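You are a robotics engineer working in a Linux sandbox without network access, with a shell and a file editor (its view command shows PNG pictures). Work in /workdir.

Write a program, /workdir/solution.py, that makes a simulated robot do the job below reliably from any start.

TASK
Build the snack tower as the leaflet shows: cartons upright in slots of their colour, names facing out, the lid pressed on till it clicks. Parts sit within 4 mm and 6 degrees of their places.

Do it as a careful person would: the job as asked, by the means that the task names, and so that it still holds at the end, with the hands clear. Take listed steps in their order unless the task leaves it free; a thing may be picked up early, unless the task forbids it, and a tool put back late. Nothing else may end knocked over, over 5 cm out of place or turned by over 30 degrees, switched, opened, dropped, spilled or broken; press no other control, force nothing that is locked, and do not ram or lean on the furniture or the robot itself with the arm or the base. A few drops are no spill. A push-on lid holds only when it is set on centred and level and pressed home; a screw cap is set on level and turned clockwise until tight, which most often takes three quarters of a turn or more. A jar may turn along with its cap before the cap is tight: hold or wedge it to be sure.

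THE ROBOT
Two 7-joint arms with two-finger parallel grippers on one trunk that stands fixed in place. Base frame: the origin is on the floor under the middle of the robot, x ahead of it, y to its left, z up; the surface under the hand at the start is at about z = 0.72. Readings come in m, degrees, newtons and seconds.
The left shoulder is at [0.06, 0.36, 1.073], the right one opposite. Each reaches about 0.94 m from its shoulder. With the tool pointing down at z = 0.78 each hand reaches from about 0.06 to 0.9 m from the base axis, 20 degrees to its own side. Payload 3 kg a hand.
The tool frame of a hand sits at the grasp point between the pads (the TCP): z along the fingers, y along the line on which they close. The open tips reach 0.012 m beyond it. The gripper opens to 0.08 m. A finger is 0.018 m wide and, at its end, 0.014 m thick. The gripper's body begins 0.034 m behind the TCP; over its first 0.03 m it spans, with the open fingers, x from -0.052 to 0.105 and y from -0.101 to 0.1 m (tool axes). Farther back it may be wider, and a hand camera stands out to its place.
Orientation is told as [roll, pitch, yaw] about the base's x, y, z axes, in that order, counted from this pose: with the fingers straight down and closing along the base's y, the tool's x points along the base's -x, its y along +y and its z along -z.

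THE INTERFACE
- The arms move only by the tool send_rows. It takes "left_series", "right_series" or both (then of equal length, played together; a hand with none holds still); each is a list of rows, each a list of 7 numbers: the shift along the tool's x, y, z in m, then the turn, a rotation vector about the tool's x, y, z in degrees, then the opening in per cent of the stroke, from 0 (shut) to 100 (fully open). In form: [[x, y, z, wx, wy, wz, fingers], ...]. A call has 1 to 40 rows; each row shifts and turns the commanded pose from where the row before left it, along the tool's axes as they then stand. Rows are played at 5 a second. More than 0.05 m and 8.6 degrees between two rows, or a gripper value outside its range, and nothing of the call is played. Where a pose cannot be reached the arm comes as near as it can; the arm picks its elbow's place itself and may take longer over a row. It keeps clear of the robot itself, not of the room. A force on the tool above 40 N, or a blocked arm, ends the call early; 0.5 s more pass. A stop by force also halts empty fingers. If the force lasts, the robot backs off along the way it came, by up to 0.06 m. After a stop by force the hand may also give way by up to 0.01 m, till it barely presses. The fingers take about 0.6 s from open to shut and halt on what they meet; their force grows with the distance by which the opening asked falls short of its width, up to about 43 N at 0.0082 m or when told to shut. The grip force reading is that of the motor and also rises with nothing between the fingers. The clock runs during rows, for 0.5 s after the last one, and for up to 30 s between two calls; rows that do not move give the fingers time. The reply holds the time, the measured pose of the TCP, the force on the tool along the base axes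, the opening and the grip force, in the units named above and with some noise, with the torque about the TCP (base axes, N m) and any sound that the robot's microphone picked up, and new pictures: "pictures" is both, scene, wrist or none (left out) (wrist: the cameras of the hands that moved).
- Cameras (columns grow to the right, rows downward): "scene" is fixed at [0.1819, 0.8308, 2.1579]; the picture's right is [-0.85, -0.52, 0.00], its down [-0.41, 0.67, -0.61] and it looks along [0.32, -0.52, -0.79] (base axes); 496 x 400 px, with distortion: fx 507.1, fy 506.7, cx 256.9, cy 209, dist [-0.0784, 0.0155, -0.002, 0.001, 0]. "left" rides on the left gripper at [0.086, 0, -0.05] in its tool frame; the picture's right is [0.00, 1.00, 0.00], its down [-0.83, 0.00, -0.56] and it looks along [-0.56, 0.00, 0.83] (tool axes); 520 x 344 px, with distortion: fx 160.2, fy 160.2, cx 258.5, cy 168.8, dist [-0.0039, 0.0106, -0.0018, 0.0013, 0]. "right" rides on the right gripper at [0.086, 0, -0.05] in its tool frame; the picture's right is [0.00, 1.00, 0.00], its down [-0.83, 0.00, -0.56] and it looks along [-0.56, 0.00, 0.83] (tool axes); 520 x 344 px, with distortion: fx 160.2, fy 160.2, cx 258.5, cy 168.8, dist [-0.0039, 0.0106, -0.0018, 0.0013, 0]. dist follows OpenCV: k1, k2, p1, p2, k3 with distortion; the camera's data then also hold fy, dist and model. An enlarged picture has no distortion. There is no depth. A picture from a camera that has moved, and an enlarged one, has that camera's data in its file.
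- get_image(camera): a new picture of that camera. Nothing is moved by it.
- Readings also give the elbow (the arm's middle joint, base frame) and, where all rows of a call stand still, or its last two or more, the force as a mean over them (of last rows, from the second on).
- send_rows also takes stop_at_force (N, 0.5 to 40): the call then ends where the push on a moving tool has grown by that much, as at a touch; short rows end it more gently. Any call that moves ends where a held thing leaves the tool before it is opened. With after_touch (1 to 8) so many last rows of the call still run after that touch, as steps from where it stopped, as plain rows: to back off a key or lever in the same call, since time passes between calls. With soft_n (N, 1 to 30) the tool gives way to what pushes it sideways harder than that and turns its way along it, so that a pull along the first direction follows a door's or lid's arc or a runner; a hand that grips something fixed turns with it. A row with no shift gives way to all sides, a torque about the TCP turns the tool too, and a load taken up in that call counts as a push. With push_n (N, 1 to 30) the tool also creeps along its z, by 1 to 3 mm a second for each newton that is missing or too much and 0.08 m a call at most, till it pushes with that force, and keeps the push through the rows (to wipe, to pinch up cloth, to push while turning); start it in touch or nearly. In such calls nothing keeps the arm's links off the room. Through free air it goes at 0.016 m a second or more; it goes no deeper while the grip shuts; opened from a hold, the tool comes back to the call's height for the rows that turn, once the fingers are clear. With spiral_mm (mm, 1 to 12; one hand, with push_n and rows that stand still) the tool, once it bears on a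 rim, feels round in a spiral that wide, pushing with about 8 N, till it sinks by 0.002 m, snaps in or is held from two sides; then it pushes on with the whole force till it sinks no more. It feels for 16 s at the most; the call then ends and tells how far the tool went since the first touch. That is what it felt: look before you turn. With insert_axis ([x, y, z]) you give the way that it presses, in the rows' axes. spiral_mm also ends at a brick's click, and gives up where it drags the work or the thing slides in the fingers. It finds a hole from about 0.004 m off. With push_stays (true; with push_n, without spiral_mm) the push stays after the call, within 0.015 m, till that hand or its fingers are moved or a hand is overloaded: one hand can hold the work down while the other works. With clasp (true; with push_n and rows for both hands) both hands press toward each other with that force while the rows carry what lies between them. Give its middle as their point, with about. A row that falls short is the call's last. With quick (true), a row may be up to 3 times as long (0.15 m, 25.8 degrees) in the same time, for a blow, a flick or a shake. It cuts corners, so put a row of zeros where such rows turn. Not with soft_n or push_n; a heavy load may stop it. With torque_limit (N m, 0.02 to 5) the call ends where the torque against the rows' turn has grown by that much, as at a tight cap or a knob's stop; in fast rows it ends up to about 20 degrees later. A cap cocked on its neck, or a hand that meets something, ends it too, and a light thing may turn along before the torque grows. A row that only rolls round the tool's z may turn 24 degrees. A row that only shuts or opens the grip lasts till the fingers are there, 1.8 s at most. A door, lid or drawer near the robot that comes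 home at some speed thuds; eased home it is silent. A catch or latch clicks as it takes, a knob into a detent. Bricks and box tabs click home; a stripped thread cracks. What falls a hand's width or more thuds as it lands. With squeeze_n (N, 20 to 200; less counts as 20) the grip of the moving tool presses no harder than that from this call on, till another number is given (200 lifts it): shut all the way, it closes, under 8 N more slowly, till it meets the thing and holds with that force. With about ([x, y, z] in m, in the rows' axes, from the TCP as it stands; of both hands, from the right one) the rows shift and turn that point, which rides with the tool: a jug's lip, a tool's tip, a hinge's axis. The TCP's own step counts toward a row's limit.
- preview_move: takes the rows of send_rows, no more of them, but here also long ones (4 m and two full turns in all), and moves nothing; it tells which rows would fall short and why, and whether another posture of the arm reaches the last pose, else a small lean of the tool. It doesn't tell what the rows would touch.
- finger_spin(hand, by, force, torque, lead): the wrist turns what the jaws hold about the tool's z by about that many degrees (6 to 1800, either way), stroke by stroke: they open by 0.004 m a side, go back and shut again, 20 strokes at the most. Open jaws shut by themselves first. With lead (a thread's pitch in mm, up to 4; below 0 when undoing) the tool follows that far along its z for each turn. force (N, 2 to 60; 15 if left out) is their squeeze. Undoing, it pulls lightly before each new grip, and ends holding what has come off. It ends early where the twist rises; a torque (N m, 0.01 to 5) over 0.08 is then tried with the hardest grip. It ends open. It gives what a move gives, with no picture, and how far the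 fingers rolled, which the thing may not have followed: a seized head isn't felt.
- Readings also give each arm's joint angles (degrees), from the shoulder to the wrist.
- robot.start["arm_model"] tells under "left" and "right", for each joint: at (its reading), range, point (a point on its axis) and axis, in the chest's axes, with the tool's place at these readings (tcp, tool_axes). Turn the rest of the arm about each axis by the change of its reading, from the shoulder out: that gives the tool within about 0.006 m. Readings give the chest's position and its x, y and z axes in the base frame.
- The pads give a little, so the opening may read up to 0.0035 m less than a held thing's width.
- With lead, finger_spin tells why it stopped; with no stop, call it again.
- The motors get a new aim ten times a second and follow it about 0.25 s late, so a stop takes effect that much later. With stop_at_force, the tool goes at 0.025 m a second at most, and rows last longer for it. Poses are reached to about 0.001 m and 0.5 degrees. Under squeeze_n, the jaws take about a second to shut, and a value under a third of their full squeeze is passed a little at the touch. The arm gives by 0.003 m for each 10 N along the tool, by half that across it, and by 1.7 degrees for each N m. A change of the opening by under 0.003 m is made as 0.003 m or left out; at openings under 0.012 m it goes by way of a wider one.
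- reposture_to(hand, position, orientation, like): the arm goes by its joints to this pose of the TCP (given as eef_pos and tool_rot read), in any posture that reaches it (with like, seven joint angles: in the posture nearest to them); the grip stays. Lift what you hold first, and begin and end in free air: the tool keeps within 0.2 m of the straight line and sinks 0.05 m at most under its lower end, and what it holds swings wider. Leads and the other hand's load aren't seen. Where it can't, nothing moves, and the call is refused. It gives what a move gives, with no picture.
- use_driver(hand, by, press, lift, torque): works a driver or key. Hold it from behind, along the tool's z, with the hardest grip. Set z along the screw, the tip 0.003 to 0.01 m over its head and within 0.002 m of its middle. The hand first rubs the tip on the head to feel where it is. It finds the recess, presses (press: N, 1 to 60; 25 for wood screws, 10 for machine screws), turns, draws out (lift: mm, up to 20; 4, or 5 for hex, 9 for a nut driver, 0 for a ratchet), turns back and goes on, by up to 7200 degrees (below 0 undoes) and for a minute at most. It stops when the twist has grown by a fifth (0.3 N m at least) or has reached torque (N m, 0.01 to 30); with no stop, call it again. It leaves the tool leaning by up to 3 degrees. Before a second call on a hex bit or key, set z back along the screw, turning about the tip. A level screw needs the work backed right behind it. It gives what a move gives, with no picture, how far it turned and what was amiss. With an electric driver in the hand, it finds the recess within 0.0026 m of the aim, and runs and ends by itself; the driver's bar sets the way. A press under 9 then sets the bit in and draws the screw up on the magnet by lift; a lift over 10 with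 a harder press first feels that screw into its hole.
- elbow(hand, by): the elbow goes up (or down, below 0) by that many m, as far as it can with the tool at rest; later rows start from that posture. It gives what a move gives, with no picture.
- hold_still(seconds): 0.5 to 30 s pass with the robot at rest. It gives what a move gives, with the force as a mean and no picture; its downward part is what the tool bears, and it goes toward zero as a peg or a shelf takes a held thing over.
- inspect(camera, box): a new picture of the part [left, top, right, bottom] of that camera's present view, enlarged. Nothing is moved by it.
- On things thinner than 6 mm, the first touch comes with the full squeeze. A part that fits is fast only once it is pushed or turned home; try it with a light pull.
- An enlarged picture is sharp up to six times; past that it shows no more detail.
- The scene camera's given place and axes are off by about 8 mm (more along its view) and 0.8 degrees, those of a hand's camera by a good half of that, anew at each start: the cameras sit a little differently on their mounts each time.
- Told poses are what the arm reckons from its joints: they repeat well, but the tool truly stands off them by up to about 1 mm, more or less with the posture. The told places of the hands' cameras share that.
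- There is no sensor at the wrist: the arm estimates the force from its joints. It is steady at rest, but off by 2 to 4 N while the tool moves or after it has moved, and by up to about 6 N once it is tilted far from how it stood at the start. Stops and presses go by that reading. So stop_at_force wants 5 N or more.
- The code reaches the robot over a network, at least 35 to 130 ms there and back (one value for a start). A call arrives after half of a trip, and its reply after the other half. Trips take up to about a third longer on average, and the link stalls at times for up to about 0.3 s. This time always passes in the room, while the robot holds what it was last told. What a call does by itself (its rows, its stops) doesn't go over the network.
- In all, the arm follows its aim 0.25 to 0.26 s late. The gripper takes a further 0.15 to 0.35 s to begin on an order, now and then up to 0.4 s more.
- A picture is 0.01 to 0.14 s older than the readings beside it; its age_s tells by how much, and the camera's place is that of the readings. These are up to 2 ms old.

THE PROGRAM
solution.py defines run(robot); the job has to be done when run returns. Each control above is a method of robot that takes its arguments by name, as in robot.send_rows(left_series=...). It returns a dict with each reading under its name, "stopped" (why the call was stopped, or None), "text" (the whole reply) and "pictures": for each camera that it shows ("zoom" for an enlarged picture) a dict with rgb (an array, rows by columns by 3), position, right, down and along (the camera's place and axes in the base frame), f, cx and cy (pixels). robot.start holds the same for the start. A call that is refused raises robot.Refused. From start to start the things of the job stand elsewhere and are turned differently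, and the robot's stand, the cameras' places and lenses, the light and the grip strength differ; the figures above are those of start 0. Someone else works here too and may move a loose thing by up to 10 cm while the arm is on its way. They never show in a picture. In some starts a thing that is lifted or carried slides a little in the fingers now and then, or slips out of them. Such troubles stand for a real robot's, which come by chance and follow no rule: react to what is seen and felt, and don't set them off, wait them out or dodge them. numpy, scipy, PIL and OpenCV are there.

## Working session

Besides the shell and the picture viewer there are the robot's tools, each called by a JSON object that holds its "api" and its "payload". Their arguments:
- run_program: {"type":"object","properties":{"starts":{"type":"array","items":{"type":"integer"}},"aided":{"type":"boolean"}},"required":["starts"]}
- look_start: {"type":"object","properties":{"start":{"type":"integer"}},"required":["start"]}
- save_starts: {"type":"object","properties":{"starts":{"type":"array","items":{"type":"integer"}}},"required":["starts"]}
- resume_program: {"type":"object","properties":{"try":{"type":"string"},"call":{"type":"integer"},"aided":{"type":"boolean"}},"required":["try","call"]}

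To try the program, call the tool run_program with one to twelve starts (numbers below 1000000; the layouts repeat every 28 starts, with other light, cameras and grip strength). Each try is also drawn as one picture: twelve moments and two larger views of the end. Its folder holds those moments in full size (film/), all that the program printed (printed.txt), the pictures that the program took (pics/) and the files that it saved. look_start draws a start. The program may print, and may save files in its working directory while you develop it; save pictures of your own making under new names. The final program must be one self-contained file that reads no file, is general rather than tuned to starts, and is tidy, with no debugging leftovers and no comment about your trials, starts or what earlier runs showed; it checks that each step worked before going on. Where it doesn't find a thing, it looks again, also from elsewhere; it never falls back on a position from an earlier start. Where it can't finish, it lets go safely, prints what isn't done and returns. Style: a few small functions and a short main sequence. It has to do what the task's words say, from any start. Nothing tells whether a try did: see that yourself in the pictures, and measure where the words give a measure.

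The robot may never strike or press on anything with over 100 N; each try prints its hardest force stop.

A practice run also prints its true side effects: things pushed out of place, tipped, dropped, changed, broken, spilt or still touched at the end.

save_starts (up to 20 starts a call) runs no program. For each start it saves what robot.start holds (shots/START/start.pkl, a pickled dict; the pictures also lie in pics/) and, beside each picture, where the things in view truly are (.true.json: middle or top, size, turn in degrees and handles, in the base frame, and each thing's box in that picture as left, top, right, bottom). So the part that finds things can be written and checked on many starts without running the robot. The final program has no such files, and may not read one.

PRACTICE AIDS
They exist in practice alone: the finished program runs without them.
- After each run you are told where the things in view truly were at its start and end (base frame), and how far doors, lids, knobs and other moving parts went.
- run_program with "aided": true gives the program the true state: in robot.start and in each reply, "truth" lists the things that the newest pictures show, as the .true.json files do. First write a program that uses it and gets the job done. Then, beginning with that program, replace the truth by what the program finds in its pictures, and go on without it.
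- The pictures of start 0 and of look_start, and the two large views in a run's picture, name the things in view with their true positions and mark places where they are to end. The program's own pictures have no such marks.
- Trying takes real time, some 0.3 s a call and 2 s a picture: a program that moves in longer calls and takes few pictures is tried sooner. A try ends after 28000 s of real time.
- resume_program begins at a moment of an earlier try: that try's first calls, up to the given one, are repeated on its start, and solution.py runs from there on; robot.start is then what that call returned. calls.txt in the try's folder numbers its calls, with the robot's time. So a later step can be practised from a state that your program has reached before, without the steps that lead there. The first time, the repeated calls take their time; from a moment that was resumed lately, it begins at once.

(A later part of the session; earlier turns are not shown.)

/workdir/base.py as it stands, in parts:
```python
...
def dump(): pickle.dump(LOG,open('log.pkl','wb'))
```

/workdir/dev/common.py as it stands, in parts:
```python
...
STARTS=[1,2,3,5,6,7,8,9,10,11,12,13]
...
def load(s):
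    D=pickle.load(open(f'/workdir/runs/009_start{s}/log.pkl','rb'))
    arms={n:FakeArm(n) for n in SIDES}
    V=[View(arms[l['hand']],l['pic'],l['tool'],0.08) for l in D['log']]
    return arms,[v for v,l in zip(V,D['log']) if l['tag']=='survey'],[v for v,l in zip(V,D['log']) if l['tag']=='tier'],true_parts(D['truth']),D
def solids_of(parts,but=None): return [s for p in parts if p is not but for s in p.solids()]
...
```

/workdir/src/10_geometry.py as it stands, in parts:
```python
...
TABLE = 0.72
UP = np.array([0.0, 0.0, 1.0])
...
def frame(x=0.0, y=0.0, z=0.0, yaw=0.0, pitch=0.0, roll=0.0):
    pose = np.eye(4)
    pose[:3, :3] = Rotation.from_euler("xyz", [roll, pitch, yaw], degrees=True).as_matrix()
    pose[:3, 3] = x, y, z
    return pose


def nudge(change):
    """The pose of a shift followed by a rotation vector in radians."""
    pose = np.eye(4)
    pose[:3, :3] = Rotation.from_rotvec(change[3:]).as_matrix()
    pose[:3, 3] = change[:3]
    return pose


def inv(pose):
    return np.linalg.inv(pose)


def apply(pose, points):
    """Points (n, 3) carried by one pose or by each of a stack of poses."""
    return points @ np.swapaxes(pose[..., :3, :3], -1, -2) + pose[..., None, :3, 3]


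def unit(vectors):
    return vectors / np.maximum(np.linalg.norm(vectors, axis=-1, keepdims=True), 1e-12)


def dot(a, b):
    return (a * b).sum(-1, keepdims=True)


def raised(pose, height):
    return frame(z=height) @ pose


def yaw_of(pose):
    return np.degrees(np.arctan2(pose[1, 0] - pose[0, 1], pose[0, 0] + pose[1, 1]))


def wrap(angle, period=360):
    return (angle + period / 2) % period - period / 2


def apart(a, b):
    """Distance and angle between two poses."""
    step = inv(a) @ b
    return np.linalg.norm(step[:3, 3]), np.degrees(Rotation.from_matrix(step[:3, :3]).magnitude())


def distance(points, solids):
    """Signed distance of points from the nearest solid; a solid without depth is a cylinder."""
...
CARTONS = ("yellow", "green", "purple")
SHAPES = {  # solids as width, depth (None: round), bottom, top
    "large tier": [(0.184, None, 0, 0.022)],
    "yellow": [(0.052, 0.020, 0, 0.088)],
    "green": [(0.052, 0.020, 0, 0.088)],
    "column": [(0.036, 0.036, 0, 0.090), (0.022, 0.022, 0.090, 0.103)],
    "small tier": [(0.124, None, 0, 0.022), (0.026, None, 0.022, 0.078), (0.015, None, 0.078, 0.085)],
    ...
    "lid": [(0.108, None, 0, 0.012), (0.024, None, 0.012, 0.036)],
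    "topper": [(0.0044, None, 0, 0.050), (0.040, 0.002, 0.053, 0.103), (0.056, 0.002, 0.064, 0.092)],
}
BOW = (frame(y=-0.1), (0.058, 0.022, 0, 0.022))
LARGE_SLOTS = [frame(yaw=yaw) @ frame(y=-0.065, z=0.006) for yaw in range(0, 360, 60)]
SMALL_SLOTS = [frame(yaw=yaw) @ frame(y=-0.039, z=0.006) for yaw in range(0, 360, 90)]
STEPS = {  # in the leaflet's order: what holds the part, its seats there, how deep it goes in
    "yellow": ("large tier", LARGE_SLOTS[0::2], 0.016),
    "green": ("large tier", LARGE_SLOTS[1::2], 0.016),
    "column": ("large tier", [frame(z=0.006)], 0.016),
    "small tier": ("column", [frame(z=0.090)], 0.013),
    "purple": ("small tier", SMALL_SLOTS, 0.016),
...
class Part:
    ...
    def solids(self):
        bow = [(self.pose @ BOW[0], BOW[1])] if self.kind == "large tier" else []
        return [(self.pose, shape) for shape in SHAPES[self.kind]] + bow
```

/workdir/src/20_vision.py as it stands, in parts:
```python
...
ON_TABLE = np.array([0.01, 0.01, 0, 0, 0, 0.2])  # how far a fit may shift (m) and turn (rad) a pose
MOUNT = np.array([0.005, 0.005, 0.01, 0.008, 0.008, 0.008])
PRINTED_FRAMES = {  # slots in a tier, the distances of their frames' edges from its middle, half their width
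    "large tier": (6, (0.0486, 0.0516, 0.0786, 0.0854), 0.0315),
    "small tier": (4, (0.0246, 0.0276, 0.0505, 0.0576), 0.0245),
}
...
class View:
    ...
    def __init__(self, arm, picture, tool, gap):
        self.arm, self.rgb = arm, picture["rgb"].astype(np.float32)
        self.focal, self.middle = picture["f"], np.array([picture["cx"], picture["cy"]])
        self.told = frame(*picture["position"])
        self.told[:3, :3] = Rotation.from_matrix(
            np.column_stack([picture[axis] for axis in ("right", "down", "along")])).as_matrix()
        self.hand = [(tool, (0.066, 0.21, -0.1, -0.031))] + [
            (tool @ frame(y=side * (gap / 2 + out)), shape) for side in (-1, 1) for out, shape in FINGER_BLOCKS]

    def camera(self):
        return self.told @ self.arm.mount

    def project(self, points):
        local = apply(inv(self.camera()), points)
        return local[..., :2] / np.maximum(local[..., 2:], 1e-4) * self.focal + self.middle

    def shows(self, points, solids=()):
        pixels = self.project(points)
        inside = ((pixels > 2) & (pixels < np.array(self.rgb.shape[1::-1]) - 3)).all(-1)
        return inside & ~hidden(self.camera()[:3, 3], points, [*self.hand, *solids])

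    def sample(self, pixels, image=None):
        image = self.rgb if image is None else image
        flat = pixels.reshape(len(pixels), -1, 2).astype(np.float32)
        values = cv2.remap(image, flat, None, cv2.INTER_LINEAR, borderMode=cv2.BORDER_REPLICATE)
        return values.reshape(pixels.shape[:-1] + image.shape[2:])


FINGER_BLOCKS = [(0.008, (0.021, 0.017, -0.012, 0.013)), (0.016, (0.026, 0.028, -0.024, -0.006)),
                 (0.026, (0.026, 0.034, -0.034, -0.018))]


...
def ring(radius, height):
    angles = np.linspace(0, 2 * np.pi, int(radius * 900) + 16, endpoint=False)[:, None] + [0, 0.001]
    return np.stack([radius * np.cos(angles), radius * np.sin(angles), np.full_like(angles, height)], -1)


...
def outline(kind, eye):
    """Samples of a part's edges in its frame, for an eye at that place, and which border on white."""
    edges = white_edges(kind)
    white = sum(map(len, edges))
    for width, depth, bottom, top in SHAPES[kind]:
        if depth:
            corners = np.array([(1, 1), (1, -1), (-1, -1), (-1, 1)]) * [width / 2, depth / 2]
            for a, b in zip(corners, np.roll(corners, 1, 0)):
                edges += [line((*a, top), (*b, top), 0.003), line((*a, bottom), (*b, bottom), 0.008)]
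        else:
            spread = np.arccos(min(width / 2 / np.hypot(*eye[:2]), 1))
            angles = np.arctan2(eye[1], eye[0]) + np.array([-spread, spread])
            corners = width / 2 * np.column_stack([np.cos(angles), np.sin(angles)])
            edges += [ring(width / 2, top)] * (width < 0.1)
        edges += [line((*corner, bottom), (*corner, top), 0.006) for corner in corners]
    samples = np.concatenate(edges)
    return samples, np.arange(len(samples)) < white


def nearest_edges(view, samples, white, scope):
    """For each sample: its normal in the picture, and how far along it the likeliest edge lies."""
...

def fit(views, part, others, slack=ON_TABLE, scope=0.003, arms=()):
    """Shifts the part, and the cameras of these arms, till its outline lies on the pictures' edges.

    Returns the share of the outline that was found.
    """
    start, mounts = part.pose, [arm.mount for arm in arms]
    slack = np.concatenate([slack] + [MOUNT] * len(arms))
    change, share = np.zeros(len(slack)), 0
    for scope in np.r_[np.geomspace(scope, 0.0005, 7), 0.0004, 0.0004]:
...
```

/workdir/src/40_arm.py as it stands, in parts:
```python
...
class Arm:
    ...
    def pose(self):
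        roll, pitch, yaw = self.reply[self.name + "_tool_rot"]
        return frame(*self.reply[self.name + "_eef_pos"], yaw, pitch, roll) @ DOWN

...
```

View /workdir/v/a.png

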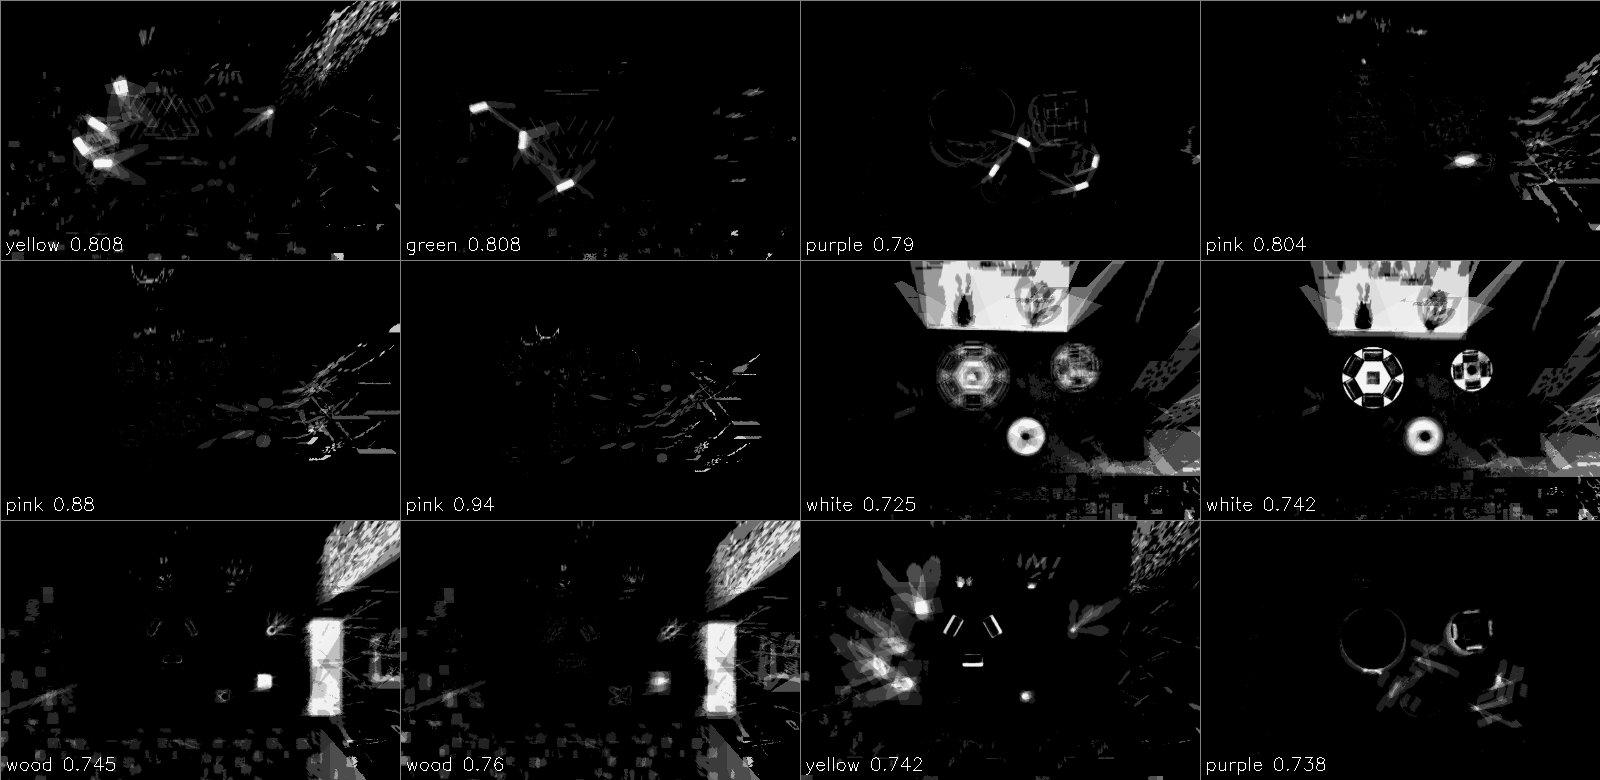

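```bash
cd /workdir && python3 - <<'E'
s=open('src/20_vision.py').read()
s=s.replace('''        self.hand = [(tool''','''        self.masks = {}
        self.hand = [(tool''')
s=s.replace('''

FINGER_BLOCKS = [''','''
    def mask(self, colour):
        """Where the picture has this colour, judged against the grey of the table."""
        if colour not in self.masks:
            balanced = cv2.GaussianBlur(self.rgb / np.float32(self.arm.grey), (0, 0), 0.6)
            self.masks[colour] = np.float32(cv2.inRange(cv2.cvtColor(balanced, cv2.COLOR_RGB2HSV), *COLOURS[colour]) > 0)
        return self.masks[colour]


COLOURS = {  # least and greatest hue, saturation and brightness
    "yellow": ((36, 0.35, 0.5), (75, 1, 9)), "green": ((115, 0.14, 0.2), (165, 1, 9)),
    "purple": ((245, 0.17, 0.25), (295, 1, 9)), "pink": ((320, 0.26, 0.6), (355, 1, 9)),
    "white": ((0, 0, 1.35), (360, 0.2, 9)), "wood": ((10, 0.25, 0.4), (38, 1, 9)),
}
FINGER_BLOCKS = [''')
open('src/20_vision.py','w').write(s)
s=open('src/10_geometry.py').read()
s=s.replace('''0.064, 0.092)],
}
BOW = (frame(y=-0.1), (0.058, 0.022, 0, 0.022))
''','''0.064, 0.092)],
    "stand": [(0.036, 0.036, 0, 0.025)],
    "rack": [(0.28, 0.09, 0, 0.03), (0.25, 0.114, 0.09, 0.256)],
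    "leaflet": [],
}
OFF_CENTRE = {
    "large tier": [(frame(y=-0.1), (0.058, 0.022, 0, 0.022))],
    "leaflet": [(frame(roll=-36), (0.43, 0.012, 0, 0.335))],
}
''').replace('''        bow = [(self.pose @ BOW[0], BOW[1])] if self.kind == "large tier" else []
        return [(self.pose, shape) for shape in SHAPES[self.kind]] + bow
''','''        return [(self.pose, shape) for shape in SHAPES[self.kind]] + [
            (self.pose @ pose, shape) for pose, shape in OFF_CENTRE.get(self.kind, [])]
''')
open('src/10_geometry.py','w').write(s)
E
cat > src/25_find.py <<'E'
# ---------------------------------------------------------------- finding

CELL = 0.003
AREA = np.stack(np.meshgrid(np.arange(0.3, 1.14, CELL), np.arange(-0.72, 0.52, CELL), [TABLE], indexing="ij"), -1)[:, :, 0]


def patch(width, depth, y=0.0, yaws=(0,)):
    return [(frame(yaw=yaw) @ frame(y=y), (width, depth, -1, 1)) for yaw in yaws]


MARKS = {  # how many there are, the turns to try, and patches of colour with their heights
    "large tier": (1, range(0, 120, 5), [("white", 0.022, patch(0.184, None)),
                                         ("yellow", 0.022, patch(0.06, 0.008, -0.082, (0, 120, 240))),
                                         ("green", 0.022, patch(0.06, 0.008, -0.082, (60, 180, 300)))]),
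    "leaflet": (1, range(-120, -59, 2), [("white", 0.003, patch(0.41, 0.03, 0.012))]),
    "rack": (1, range(-30, 31, 3), [("wood", 0.03, patch(0.28, 0.09))]),
    "small tier": (1, range(0, 90, 5), [("white", 0.022, patch(0.124, None)),
                                        ("purple", 0.022, patch(0.047, 0.008, -0.054, (0, 90, 180, 270)))]),
    "lid": (1, [0], [("white", 0.012, patch(0.108, None)), ("yellow", 0.03, patch(0.024, None))]),
    "column": (1, range(0, 90, 6), [("yellow", 0.085, patch(0.036, 0.036)), ("yellow", 0.102, patch(0.022, 0.022))]),
    "yellow": (3, range(0, 180, 6), [("yellow", 0.088, patch(0.052, 0.020))]),
    "green": (3, range(0, 180, 6), [("green", 0.088, patch(0.052, 0.020))]),
    "purple": (4, range(0, 180, 6), [("purple", 0.070, patch(0.038, 0.016))]),
    "topper": (1, range(0, 180, 6), [("pink", 0.084, patch(0.056, 0.007))]),
    "stand": (1, range(0, 90, 15), [("wood", 0.025, patch(0.034, 0.034))]),
}


def table_grey(views):
    middle = AREA[80:180:3, 140:300:3]
    return np.median(np.vstack([view.sample(view.project(middle))[view.shows(middle)] for view in views]), 0)


def votes(views, colour, height, solids):
    """For each cell of the table at this height: how well the views agree that it has the colour."""
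    points = AREA + height * UP
    yes, count = 0, 0.6
    for view in views:
        seen = cv2.resize(np.float32(view.shows(points[1::3, 1::3], solids)), points.shape[1::-1])
        yes, count = yes + seen * view.sample(view.project(points), view.mask(colour)), count + seen
    return (yes / count) ** 2


def stencil(patches, yaw):
    """Weights that add up the inside of the patches and take off their surroundings."""
    reach = int(max(np.hypot(*pose[:2, 3]) + np.hypot(w, d or 0) / 2 for pose, (w, d, _, _) in patches) / CELL) + 5
    steps = np.arange(-reach, reach + 1) * CELL
    gap = distance(np.stack(np.meshgrid(steps, steps, [0], indexing="ij"), -1)[:, :, 0],
                   [(frame(yaw=yaw) @ pose, shape) for pose, shape in patches])
    inside, around = np.clip(0.5 - gap / CELL, 0, 1), (gap > 0.002) & (gap < 0.011)
    return np.float32(inside / inside.sum() - around / around.sum())


def candidates(views, kind, count, known):
    """The likeliest places of standing things of a kind, away from the known solids, with their scores."""
    _, yaws, marks = MARKS[kind]
    maps = [votes(views, colour, height, []) for colour, height, _ in marks]
    scores = np.array([np.mean([cv2.filter2D(agreed, -1, stencil(mark[2], yaw), borderType=cv2.BORDER_CONSTANT)
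                                for agreed, mark in zip(maps, marks)], 0) for yaw in yaws])
    best = scores.max(0) * (distance(AREA + 0.015 * UP, known) > 0.007)
    for _ in range(count):
        cell = np.unravel_index(best.argmax(), best.shape)
        part = Part(kind, frame(*AREA[cell], yaws[scores[:, cell[0], cell[1]].argmax()]))
        yield part, best[cell]
        best = best * (distance(AREA + 0.015 * UP, part.solids()) > 0.012)


E
cat > dev/t_det.py <<'E'
exec(open('/workdir/dev/common.py').read())
M=pickle.load(open('dev/mounts.pkl','rb'))
np.set_printoptions(precision=2,suppress=True,linewidth=200)
R={}
for s in STARTS:
    arms,S,C,P,D=load(s)
    t=time.time()
    for a in arms.values(): a.grey=table_grey([v for v in S if v.arm is a])
    def err(p):
        Q=[q for q in P if q.kind==p.kind]
        if not Q: return 0,0
        q=min(Q,key=lambda q:apart(q.pose,p.pose)[0])
        return np.linalg.norm((q.pose-p.pose)[:2,3])*1000,abs(wrap(yaw_of(q.pose)-yaw_of(p.pose),{'large tier':120,'lid':1,'column':90,'small tier':90}.get(p.kind,180)))
    c=list(candidates(S,'large tier',2,[]));R.setdefault('uncal',[]).append([*err(c[0][0]),c[0][1],c[1][1]])
    for n in arms: arms[n].mount=M[s][n]
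    F=[]
    for k in MARKS:
        n=MARKS[k][0]
        c=list(candidates(S,k,n+1,solids_of(F)));F+=[p for p,_ in c[:n]]
        R.setdefault(k,[]).append([*np.max([err(p) for p,_ in c[:n]],0),c[n-1][1],c[n][1]])
    g=lambda k:[p for p in F if p.kind==k][0].pose
    lf=[t for t in D['truth'] if 'leaflet' in t['name']][0];bn=[t['centre'] for t in D['truth'] if 'bank' in t['name']]
    print(s,round(time.time()-t,1),'leaf',(inv(g('leaflet'))@np.r_[lf['centre'],1])[:2]*1000,round(yaw_of(g('leaflet'))-lf['yaw']),'notes',*[((inv(g('rack'))@np.r_[b,1])[:2]*1000).round() for b in bn],round(yaw_of(g('rack'))),'stand',(g('stand')-g('topper'))[:2,3]*1000)
for k,e in R.items(): e=np.array(e);print('%-12s'%k,'maxerr',e[:,:2].max(0),'score',np.sort(e[:,2])[[0,1,6]],'next',np.sort(e[:,3])[[6,-2,-1]])
E
python3 dev/t_det.py
```

```text
1 4.6 leaf [-23.  91.] 1 notes [-65.  24.] [-125.  -21.] [55. 24.] 0 stand [3. 9.]
2 4.6 leaf [-109.96   88.89] 0 notes [-64.  22.] [-124.  -23.] [56. 22.] 0 stand [-3.  9.]
3 4.5 leaf [ 7.85 90.33] -1 notes [-122.  -34.] [-65.  14.] [55. 20.] -3 stand [-3.  9.]
5 4.5 leaf [-19.85  90.75] 1 notes [-63.  21.] [-123.  -24.] [57. 21.] 0 stand [-3.  9.]
6 4.5 leaf [-7. 91.] 1 notes [-62.  20.] [-122.  -25.] [58. 20.] 0 stand [-3.  9.]
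7 4.4 leaf [ -28. -184.] -3 notes [-64.  19.] [-122.  -29.] [56. 25.] -3 stand [-9.  3.]
8 4.5 leaf [-7.69 90.76] 0 notes [-65.  20.] [-125.  -25.] [55. 20.] 0 stand [-3.  9.]
9 4.5 leaf [-5.17 90.87] 0 notes [-62.  20.] [-122.  -25.] [58. 20.] 0 stand [-3.  9.]
10 4.5 leaf [-15.92  88.61] -1 notes [-64.  20.] [-124.  -25.] [56. 20.] 0 stand [-3.  9.]
11 4.6 leaf [-102.9    90.65] 0 notes [-64.  20.] [-124.  -25.] [56. 20.] 0 stand [-9.  3.]
12 4.4 leaf [-8. 93.] 0 notes [-61.  21.] [-121.  -24.] [59. 21.] 0 stand [-3.  9.]
13 4.7 leaf [-7.85 90.33] 1 notes [-64.  21.] [-124.  -24.] [56. 21.] 0 stand [-9.  3.]
uncal        maxerr [6.32 2.  ] score [0.12 0.13 0.17] next [0.11 0.12 0.12]
large tier   maxerr [2.31 2.  ] score [0.23 0.23 0.35] next [0.11 0.12 0.12]
leaflet      maxerr [0. 0.] score [0.27 0.29 0.33] next [0.23 0.28 0.3 ]
rack         maxerr [0. 0.] score [0.47 0.47 0.56] next [0.27 0.31 0.33]
small tier   maxerr [2.24 2.  ] score [0.3  0.32 0.35] next [0.21 0.22 0.23]
lid          maxerr [2.83 0.  ] score [0.46 0.51 0.61] next [0.21 0.25 0.26]
column       maxerr [ 4. 13.] score [0.41 0.44 0.56] next [0.35 0.39 0.4 ]
yellow       maxerr [2.83 5.  ] score [0.6  0.62 0.67] next [0.27 0.3  0.31]
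green        maxerr [4.12 5.  ] score [0.64 0.64 0.69] next [0.14 0.17 0.23]
purple       maxerr [4.47 5.  ] score [0.52 0.6  0.68] next [0.11 0.13 0.17]
topper       maxerr [4.12 6.  ] score [0.46 0.47 0.52] next [0.35 0.39 0.4 ]
stand        maxerr [0. 0.] score [0.47 0.5  0.58] next [0.33 0.37 0.38]
```

```bash
cd /workdir && cat > dev/t_face.py <<'E'
exec(open('/workdir/dev/common.py').read())
M=pickle.load(open('dev/mounts.pkl','rb'))
A={};EX={}
for s in STARTS:
    arms,S,C,P,D=load(s)
    for n in arms: arms[n].mount=M[s][n];arms[n].grey=table_grey([v for v in S if v.arm is arms[n]])
    for p in P:
        if p.kind not in CARTONS: continue
        fit(S,p,solids_of(P,p))
        w,d,_,h=SHAPES[p.kind][0]
        G=np.stack(np.meshgrid(np.linspace(-.5,.5,104)*w,[-d/2],np.linspace(1,0,176)*h,indexing='ij'),-1)[:,0].transpose(1,0,2)
        for side in(0,180):
            X=apply(p.pose@frame(yaw=side),G)
            for v in S+C:
                px=v.project(X);area=cv2.contourArea(np.float32([px[0,0],px[0,-1],px[-1,-1],px[-1,0]]))
                if area>150 and v.shows(X[::8,::8],solids_of(P)).mean()>.9:
                    im=v.sample(px)/v.arm.grey;A.setdefault((p.kind,side),[]).append((area,im))
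rows=[]
for k in sorted(A):
    L=sorted(A[k],key=lambda a:-a[0]);print(k,len(L),[int(L[int(q*(len(L)-1))][0]) for q in(0,.1,.5,.9)])
    m=np.mean([a[1] for a in L[:len(L)//3]],0)
    rows.append(np.hstack([m]+[L[int(q*(len(L)-1))][1] for q in np.linspace(0,1,6)]))
im=np.clip(np.vstack([np.hstack(rows[i:i+2]) for i in(0,2,4)])*170,0,255).astype(np.uint8)
cv2.imwrite('v/a.png',im[...,::-1])
pickle.dump({k:[(a,cv2.resize(i,(26,44),interpolation=cv2.INTER_AREA)) for a,i in v] for k,v in A.items()},open('dev/faces.pkl','wb'))
E
python3 dev/t_face.py
```

```text
('green', 0) 108 [4947, 1688, 430, 214]
('green', 180) 109 [5351, 1195, 457, 253]
('purple', 0) 109 [3057, 1494, 300, 188]
('purple', 180) 122 [3021, 1228, 306, 180]
('yellow', 0) 113 [6577, 2104, 478, 246]
('yellow', 180) 98 [7048, 2719, 517, 228]
```

View /workdir/v/a.png

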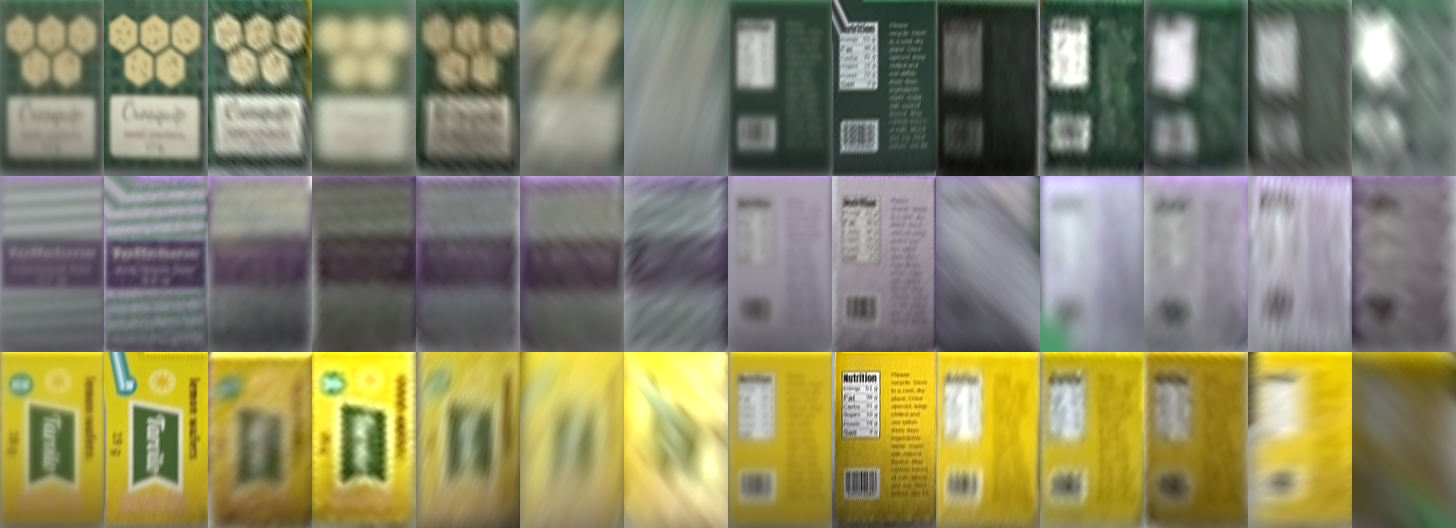

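```bash
cd /workdir && cat > dev/t_face2.py <<'E'
import pickle,numpy as np
np.set_printoptions(precision=2,suppress=True,linewidth=200)
A=pickle.load(open('dev/faces.pkl','rb'))
T={'green':(0,(.6,.85,.62,.82),(.12,.2,.37,.46)),'purple':(1,(.17,.37,.7,.8),(.15,.4,.39,.48)),'yellow':(0,(.15,.32,.7,.8),(.5,.62,.38,.68))}
def m(im,b,c): return np.log(im[round(b[2]*44):round(b[3]*44),round(b[0]*26):round(b[1]*26),c].mean()+.15)
for (k,side),L in sorted(A.items()):
    c,b,d=T[k];a=np.array([l[0] for l in L]);f=np.array([m(l[1],b,c)-m(l[1],d,c) for l in L])
    print(k,side,*[np.percentile(f[(a>=lo)&(a<hi)],[0,10,50,90,100]) for lo,hi in((0,250),(250,500),(500,1e9))])
E
python3 dev/t_face2.py
```

```text
green 0 [-0.12  0.01  0.32  0.5   0.56] [-0.15  0.28  0.52  0.83  0.95] [0.29 0.42 0.66 0.92 1.06]
green 180 [-0.83 -0.79 -0.58 -0.13 -0.01] [-1.1  -1.01 -0.8  -0.47 -0.31] [-1.16 -1.1  -0.92 -0.69 -0.44]
purple 0 [-0.26  0.05  0.17  0.31  0.34] [-0.23  0.06  0.2   0.26  0.35] [0.02 0.05 0.18 0.25 0.28]
purple 180 [-0.59 -0.53 -0.32 -0.22 -0.15] [-0.68 -0.57 -0.49 -0.34 -0.3 ] [-0.53 -0.51 -0.47 -0.4  -0.32]
yellow 0 [0.02 0.09 0.19 0.29 0.29] [0.07 0.17 0.28 0.4  0.48] [-0.1   0.26  0.39  0.5   0.64]
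yellow 180 [-0.35 -0.33 -0.17 -0.09  0.05] [-0.61 -0.47 -0.33 -0.22 -0.11] [-0.67 -0.5  -0.41 -0.31 -0.18]
```

```bash
cd /workdir && python3 - <<'E'
s=open('src/25_find.py').read()
s=s.replace("cv2.BORDER_CONSTANT","cv2.BORDER_REPLICATE").replace('''    "stand": (1, range(0, 90, 15), [("wood", 0.025, patch(0.034, 0.034))]),
''','').replace("range(-30, 31, 3)","range(-20, 21, 2)").replace("patch(0.41, 0.03, 0.012)","patch(0.41, 0.08, 0.037)")
a=s.index('    "column": (1');b=s.index('    "yellow": (3');c=s.index('    "green": (3')
s=s[:a]+s[b:c]+s[a:b]+s[c:]
s=s.replace('''def candidates(views, kind, count, known):
    """The likeliest places of standing things of a kind, away from the known solids, with their scores."""
    _, yaws, marks = MARKS[kind]
    maps = [votes(views, colour, height, []) for colour, height, _ in marks]''','''def candidates(views, kind, count, known, occluders=()):
    """The likeliest places of standing things of a kind, away from the known solids, with their scores."""
    _, yaws, marks = MARKS[kind]
    maps = [votes(views, colour, height, occluders) for colour, height, _ in marks]''')
open('src/25_find.py','w').write(s)
E
sed -i "s/,'stand',(g('stand')-g('topper'))\[:2,3\]\*1000//; s/,'notes',.*round(yaw_of(g('rack')))/,round(yaw_of(g('rack')))/" dev/t_det.py
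cat >> dev/t_det.py <<'E'
pickle.dump(W,open('dev/worlds.pkl','wb'))
E
sed -i "s/^R={}/R={};W={}/; s/^    g=lambda k/    W[s]=[(p.kind,p.pose) for p in P+[f for f in F if f.kind in('leaflet','rack')]]\n    g=lambda k/" dev/t_det.py; python3 dev/t_det.py
```

```text
1 4.3 leaf [-104.   91.] 1 0
2 4.2 leaf [-7.82 91.33] 0 2
3 4.1 leaf [10.75 93.43] -1 -2
5 4.1 leaf [-13.74  93.54] 1 0
6 3.9 leaf [-460.27  338.01] -23 0
7 3.9 leaf [-12.54  93.1 ] 1 -2
8 3.9 leaf [16.46 92.08] 0 -2
9 4.0 leaf [-32.26  92.93] 0 0
10 4.1 leaf [-12.81  91.5 ] -1 -2
11 4.3 leaf [-9.85 90.4 ] 0 0
12 4.4 leaf [-8. 93.] 0 0
13 4.4 leaf [-10.85  90.43] 1 -2
uncal        maxerr [6.32 2.  ] score [0.12 0.13 0.17] next [0.11 0.12 0.12]
large tier   maxerr [2.31 2.  ] score [0.23 0.23 0.35] next [0.11 0.12 0.12]
leaflet      maxerr [0. 0.] score [0.26 0.28 0.3 ] next [0.25 0.28 0.29]
rack         maxerr [0. 0.] score [0.47 0.48 0.56] next [0.25 0.27 0.28]
small tier   maxerr [2.24 2.  ] score [0.3  0.32 0.35] next [0.21 0.22 0.23]
lid          maxerr [2.83 0.  ] score [0.46 0.51 0.61] next [0.21 0.25 0.26]
yellow       maxerr [2.83 5.  ] score [0.6  0.62 0.67] next [0.46 0.46 0.48]
column       maxerr [ 4. 13.] score [0.41 0.44 0.56] next [0.18 0.23 0.23]
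green        maxerr [4.12 5.  ] score [0.64 0.64 0.69] next [0.14 0.17 0.23]
purple       maxerr [4.47 5.  ] score [0.52 0.6  0.68] next [0.11 0.14 0.17]
topper       maxerr [4.12 6.  ] score [0.46 0.47 0.52] next [0.35 0.39 0.4 ]
```

```bash
cd /workdir && python3 - <<'E'
exec(open('/workdir/dev/common.py').read())
M=pickle.load(open('dev/mounts.pkl','rb'))
T=[]
for s in STARTS:
    arms,S,C,P,D=load(s)
    for n in arms: arms[n].mount=M[s][n]
    p=[p for p in P if p.kind=='topper'][0]
    G=np.stack(np.meshgrid(np.arange(-.04,.04,.00025),[0],np.arange(.115,0,-.00025),indexing='ij'),-1)[:,0].transpose(1,0,2)
    X=apply(p.pose,G)
    for v in S+C:
        px=v.project(X);area=cv2.contourArea(np.float32([px[0,0],px[0,-1],px[-1,-1],px[-1,0]]))
        if v.shows(X[::20,::20],solids_of(P,p)).mean()>.95: T.append((area,v.sample(px),p.pose[2,3]))
T.sort(key=lambda t:-t[0]);print([(int(t[0]),round(t[2],4)) for t in T[:4]])
im=np.hstack([t[1] for t in T[:4]]).clip(0,255).astype(np.uint8)[...,::-1].copy()
for i in range(4): cv2.circle(im,(160+320*i,int((.115-.078)*4000)),int(.031*4000),(0,255,0),1)
L=pickle.load(open('runs/006_start4/log.pkl','rb'));print([l['tag'] for l in L])
t=[cv2.resize(l['pic']['rgb'][...,::-1],(427,285)) for l in L[-3:]]
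cv2.imwrite('v/a.png',np.vstack([im,np.hstack(t)[:,:1280]]))
E
```

```text
[(2366, np.float64(0.7255)), (2361, np.float64(0.7255)), (2086, np.float64(0.7255)), (1890, np.float64(0.7255))]
['carton', 'column', 'heldsmall', 'under', 'small', 'heldlid', 'under', 'lid', 'heldtopper', 'topper', 'topper', 'topper', 'topper']
```

View /workdir/v/a.png

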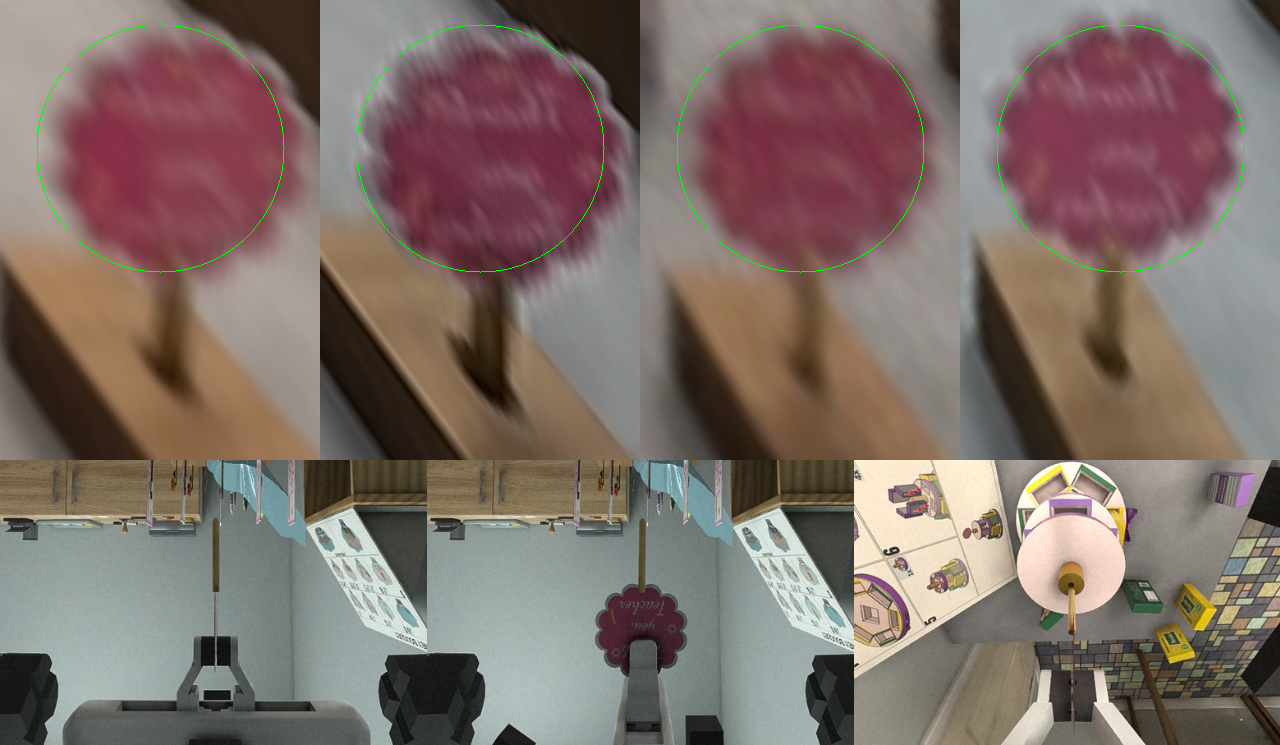

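```bash
cd /workdir && python3 - <<'E'
s=open('src/20_vision.py').read()
s=s.replace('''    for width, depth, bottom, top in SHAPES[kind]:
        if depth:''','''    if kind == "topper":
        tip = nudge(np.r_[0, 0, 0.0022, np.cross(UP, unit(eye * [1, 1, 0])) * np.arccos(unit(eye)[2])])
        edges = [apply(frame(z=0.078, roll=90), ring(0.0287, 0)), apply(tip, ring(0.0022, 0))]
    for width, depth, bottom, top in SHAPES[kind][:1 if kind == "topper" else None]:
        if depth:''').replace("edges += [ring(width / 2, top)] * (width < 0.1)","edges += [ring(width / 2, top)] * (0.01 < width < 0.1)")
a=s.index('def fit(')
s=s[:a]+'''def fit(views, part, others, slack=ON_TABLE, scope=0.003, pivot=None, arms=()):
    """Moves the part about the pivot, and these arms' cameras, till its outline lies on the pictures' edges.

    Returns the share of the outline that was found.
    """
    pivot = part.pose if pivot is None else pivot
    offset, mounts = inv(pivot) @ part.pose, [arm.mount for arm in arms]
    slack = np.concatenate([slack] + [MOUNT] * len(arms))
    change, share = np.zeros(len(slack)), 0
    for scope in np.r_[np.geomspace(scope, 0.0005, 7), 0.0004]:
        rows, misses, scales = [], [], []
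        for view in views:
            to_camera = inv(view.camera()) @ part.pose
            samples, white = outline(part.kind, inv(to_camera)[:3, 3])
            seen = view.shows(apply(part.pose, samples[:, 0]), others + part.solids())
            if seen.any():
                samples = samples[seen]
                local = apply(to_camera, samples[:, 0])
                pixels = np.maximum(scope * view.focal / local[:, 2], 0.8)
                normal, miss = nearest_edges(view, apply(part.pose, samples), white[seen], pixels)
                pull = np.c_[normal, -dot(normal, local[:, :2]) / local[:, 2:]] * view.focal / local[:, 2:]
                own = pull @ (to_camera @ inv(offset))[:3, :3]
                rows.append(np.hstack([own, np.cross(apply(offset, samples[:, 0]), own)] + [
                    np.c_[-pull, np.cross(pull, local)] * (arm is view.arm) for arm in arms]))
                misses.append(miss)
                scales.append(pixels)
        if sum(map(len, rows)) < 12:
            return 0
        rows, miss, scale = np.vstack(rows) * slack, np.concatenate(misses), np.concatenate(scales)
        step = np.zeros(len(slack))
        for _ in range(5):
            weighted = rows.T * (miss < 99) / (1.2 * scale ** 2 + 4 * (miss - rows @ step) ** 2)
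            step = np.linalg.solve(weighted @ rows + np.eye(len(slack)), weighted @ miss - change)
        change += step
        share = np.mean(abs(miss - rows @ step) < scale)
        moves = [nudge(move) for move in (change * slack).reshape(-1, 6)]
        part.pose = pivot @ moves[0] @ offset
        for arm, mount, move in zip(arms, mounts, moves[1:]):
            arm.mount = mount @ move
    return share


'''
open('src/20_vision.py','w').write(s)

s=open('src/25_find.py').read()
s=s.replace('''def patch(width, depth, y=0.0, yaws=(0,)):
    return [(frame(yaw=yaw) @ frame(y=y), (width, depth, -1, 1)) for yaw in yaws]
''','''def patch(width, depth, y=0.0, yaws=(0,)):
    return [(frame(yaw=yaw) @ frame(y=y), (width, depth, -1, 1)) for yaw in yaws]
''').replace('''[("white", 0.003, patch(0.41, 0.08, 0.037))]''','''[("white", 0.003, patch(0.41, 0.03, 0.012))]''')
s=s.replace('''def stencil(patches, yaw):
    """Weights that add up the inside of the patches and take off their surroundings."""''','''def stencil(patches, yaw, open_back):
    """Weights that add up the inside of the patches and take off their surroundings."""''')
s=s.replace('''    gap = distance(np.stack(np.meshgrid(steps, steps, [0], indexing="ij"), -1)[:, :, 0],
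                   [(frame(yaw=yaw) @ pose, shape) for pose, shape in patches])
    inside, around = np.clip(0.5 - gap / CELL, 0, 1), (gap > 0.002) & (gap < 0.011)
''','''    cells = apply(frame(yaw=-yaw), np.stack(np.meshgrid(steps, steps, [0], indexing="ij"), -1)[:, :, 0])
    gap = distance(cells, patches)
    inside = np.clip(0.5 - gap / CELL, 0, 1)
    around = (gap > 0.002) & (gap < 0.011) & (cells[..., 1] < (0.02 if open_back else 1))
''')
a=s.index('def candidates')
s=s[:a]+'''def candidates(views, kind, count, known):
    """The likeliest places of standing things of a kind, away from the known solids, with their scores."""
    _, yaws, marks = MARKS[kind]
    scores = np.zeros((len(yaws), *AREA.shape[:2]))
    for colour, height, patches in marks:
        agreed = votes(views, colour, height, known)
        scores += [cv2.filter2D(agreed, -1, stencil(patches, yaw, kind == "leaflet") / len(marks)) for yaw in yaws]
    best = scores.max(0) * (distance(AREA + 0.015 * UP, known) > 0.007)
    for _ in range(count):
        cell = np.unravel_index(best.argmax(), best.shape)
        part = Part(kind, frame(*AREA[cell], yaws[scores[:, cell[0], cell[1]].argmax()]))
        yield part, best[cell]
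        best = best * (distance(AREA + 0.015 * UP, part.solids()) > 0.012)


def coloured(views, points, colour, solids):
    """How much of what the views show of these points has the colour."""
    values = [view.sample(view.project(points), view.mask(colour))[view.shows(points, solids)] for view in views]
    return np.concatenate(values).sum() / (sum(map(len, values)) + 1)


def face_bow(views, tier, others):
    """Turns the large tier's frame to the one of its yellow slots that has the bow."""
    bow = np.array([(x, -0.099, z) for x in (-0.02, -0.012, 0, 0.012, 0.02) for z in (0.008, 0.012, 0.016)])
    tier.pose = max((tier.pose @ frame(yaw=yaw) for yaw in (0, 120, 240)),
                    key=lambda pose: coloured(views, apply(pose, bow), "purple", others + tier.solids()[:1]))


NAME_SIDE = {  # a colour channel, a spot that is lighter on the name's side than a second one, an offset
    "yellow": (0, (0.15, 0.32, 0.70, 0.80), (0.50, 0.62, 0.38, 0.68), 0.0),
    "green": (0, (0.60, 0.85, 0.62, 0.82), (0.12, 0.20, 0.37, 0.46), 0.1),
    "purple": (1, (0.17, 0.37, 0.70, 0.80), (0.15, 0.40, 0.39, 0.48), 0.14),
}


def name_evidence(views, part, solids):
    """Above zero where the carton's name is on its -y side, below where the nutrition table is."""
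    width, depth, _, height = SHAPES[part.kind][0]
    channel, *spots, offset = NAME_SIDE[part.kind]
    spots = np.array([[((u - 0.5) * width, -depth / 2, (1 - v) * height) for u in np.linspace(*spot[:2], 3)
                       for v in np.linspace(*spot[2:], 3)] for spot in spots])
    evidence = 0
    for view in views:
        for sign, pose in ((1, part.pose), (-1, part.pose @ frame(yaw=180))):
            points = apply(pose, spots)
            if view.shows(points, solids).all():
                light, dark = np.log(view.sample(view.project(points))[..., channel].mean(1) + 18)
                corner, across, down = view.project(apply(pose, [[0, -depth / 2, height], [width, -depth / 2, height],
                                                                 [0, -depth / 2, 0]]))
                area = abs(np.linalg.det([across - corner, down - corner]))
                evidence += sign * np.clip(light - dark + offset, -0.4, 0.4) * np.clip(area / 400 - 0.25, 0, 2)
    return evidence


'''
open('src/25_find.py','w').write(s)
E
cat > dev/t_det.py <<'E'
exec(open('/workdir/dev/common.py').read())
M=pickle.load(open('dev/mounts.pkl','rb'))
np.set_printoptions(precision=2,suppress=True,linewidth=200)
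R={};W={};EV={}
for s in STARTS:
    arms,S,C,P,D=load(s)
    t=time.time()
    for a in arms.values(): a.grey=table_grey([v for v in S if v.arm is a])
    def err(p):
        Q=[q for q in P if q.kind==p.kind]
        if not Q: return 0,0
        q=min(Q,key=lambda q:apart(q.pose,p.pose)[0])
        return np.linalg.norm((q.pose-p.pose)[:2,3])*1000,abs(wrap(yaw_of(q.pose)-yaw_of(p.pose),{'large tier':120,'lid':1,'column':90,'small tier':90}.get(p.kind,180)))
    c=list(candidates(S,'large tier',3,[]));sh=[]
    for p,_ in c:
        for a in arms.values(): a.mount=np.eye(4)
        sh.append(fit(S,p,[],scope=.008,arms=list(arms.values())))
    R.setdefault('uncal',[]).append([*err(c[0][0]),c[0][1],c[1][1],sh[0],max(sh[1:])])
    for n in arms: arms[n].mount=M[s][n]
    F=[]
    for k in MARKS:
        n=MARKS[k][0]
        c=list(candidates(S,k,n+1,solids_of(F)))
        if k=='topper':
            for p,_ in c:p.pose=raised(p.pose,.006)
        sh=[fit(S+C,p,solids_of(F),scope=.004) if k not in('rack','leaflet') else 0 for p,_ in c]
        F+=[p for p,_ in c[:n]]
        R.setdefault(k,[]).append([*np.max([err(p) for p,_ in c[:n]],0),c[n-1][1],c[n][1],min(sh[:n]),sh[n]])
    g=lambda k:[p for p in F if p.kind==k][0]
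    face_bow(S+C,g('large tier'),solids_of(F,g('large tier')))
    for p in P:
        if p.kind in CARTONS:
            fit(S,p,solids_of(P,p));EV.setdefault(p.kind,[]).append(name_evidence(S+C,p,solids_of(P)))
    W[s]=[(p.kind,p.pose) for p in P+[f for f in F if f.kind in('leaflet','rack')]]
    lf=[t for t in D['truth'] if 'leaflet' in t['name']][0]
    print(s,round(time.time()-t,1),'leaf',(inv(g('leaflet').pose)@np.r_[lf['centre'],1])[:2]*1000,round(yaw_of(g('leaflet').pose)-lf['yaw']),'bow',round(wrap(yaw_of(g('large tier').pose)-yaw_of([p for p in P if p.kind=='large tier'][0].pose))))
for k,e in R.items(): e=np.array(e);print('%-12s'%k,'maxerr',e[:,:2].max(0),'score',np.sort(e[:,2])[[0,1,6]],'next',np.sort(e[:,3])[[6,-2,-1]],'share',np.sort(e[:,4])[[0,1,6]],'next',np.sort(e[:,5])[[6,-2,-1]])
for k,e in EV.items(): print(k,np.sort(e)[:12])
pickle.dump(W,open('dev/worlds.pkl','wb'))
E
python3 dev/t_det.py
```

```text
1 12.2 leaf [-8.17 90.77] -1 bow 0
2 12.1 leaf [-7.82 91.33] 0 bow 0
3 12.3 leaf [-10.24  92.7 ] -1 bow 0
5 11.9 leaf [-13.74  93.54] 1 bow 0
6 12.0 leaf [-7. 91.] 1 bow 0
7 12.3 leaf [-18.52  93.52] 1 bow 0
8 11.9 leaf [-13.67  91.18] 0 bow 0
9 12.5 leaf [-2.18 90.98] 0 bow 0
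10 12.6 leaf [-12.81  91.5 ] -1 bow 0
11 13.1 leaf [-15.85  90.61] 0 bow 0
12 12.5 leaf [-8. 93.] 0 bow -1
13 12.6 leaf [-7.85 90.33] 1 bow 0
uncal        maxerr [1.64 0.55] score [0.12 0.13 0.17] next [0.11 0.12 0.12] share [0.73 0.75 0.81] next [0.17 0.19 0.23]
large tier   maxerr [1.41 0.52] score [0.23 0.23 0.35] next [0.11 0.12 0.12] share [0.76 0.79 0.8 ] next [0.12 0.13 0.14]
leaflet      maxerr [0. 0.] score [0.51 0.54 0.58] next [0.38 0.44 0.49] share [0. 0. 0.] next [0. 0. 0.]
rack         maxerr [0. 0.] score [0.47 0.48 0.56] next [0.25 0.27 0.28] share [0. 0. 0.] next [0. 0. 0.]
small tier   maxerr [1.7  0.56] score [0.3  0.32 0.35] next [0.21 0.22 0.23] share [0.6  0.62 0.7 ] next [0.15 0.16 0.17]
lid          maxerr [1.9 0.5] score [0.46 0.51 0.61] next [0.21 0.25 0.26] share [0.73 0.79 0.87] next [0.19 0.26 0.27]
yellow       maxerr [1.83 1.82] score [0.6  0.62 0.67] next [0.46 0.46 0.48] share [0.56 0.56 0.7 ] next [0.38 0.42 0.47]
column       maxerr [1.23 1.17] score [0.41 0.44 0.56] next [0.18 0.2  0.21] share [0.67 0.69 0.72] next [0.44 0.52 0.6 ]
green        maxerr [1.75 1.72] score [0.64 0.64 0.69] next [0.14 0.17 0.23] share [0.68 0.68 0.77] next [0.34 0.43 0.43]
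purple       maxerr [1.58 2.07] score [0.52 0.6  0.68] next [0.13 0.3  0.3 ] share [0.67 0.7  0.78] next [0.47 0.62 0.71]
topper       maxerr [2.73 4.15] score [0.46 0.47 0.52] next [0.35 0.39 0.4 ] share [0.6  0.6  0.64] next [0.46 0.5  0.52]
yellow [0.49 0.85 0.99 1.17 1.18 1.18 1.28 1.41 1.53 1.55 1.59 1.63]
green [0.66 1.08 1.24 1.37 1.51 1.74 1.78 1.8  1.81 2.12 2.13 2.14]
purple [0.08 0.18 0.26 0.41 0.49 0.49 0.49 0.51 0.53 0.55 0.6  0.61]
```

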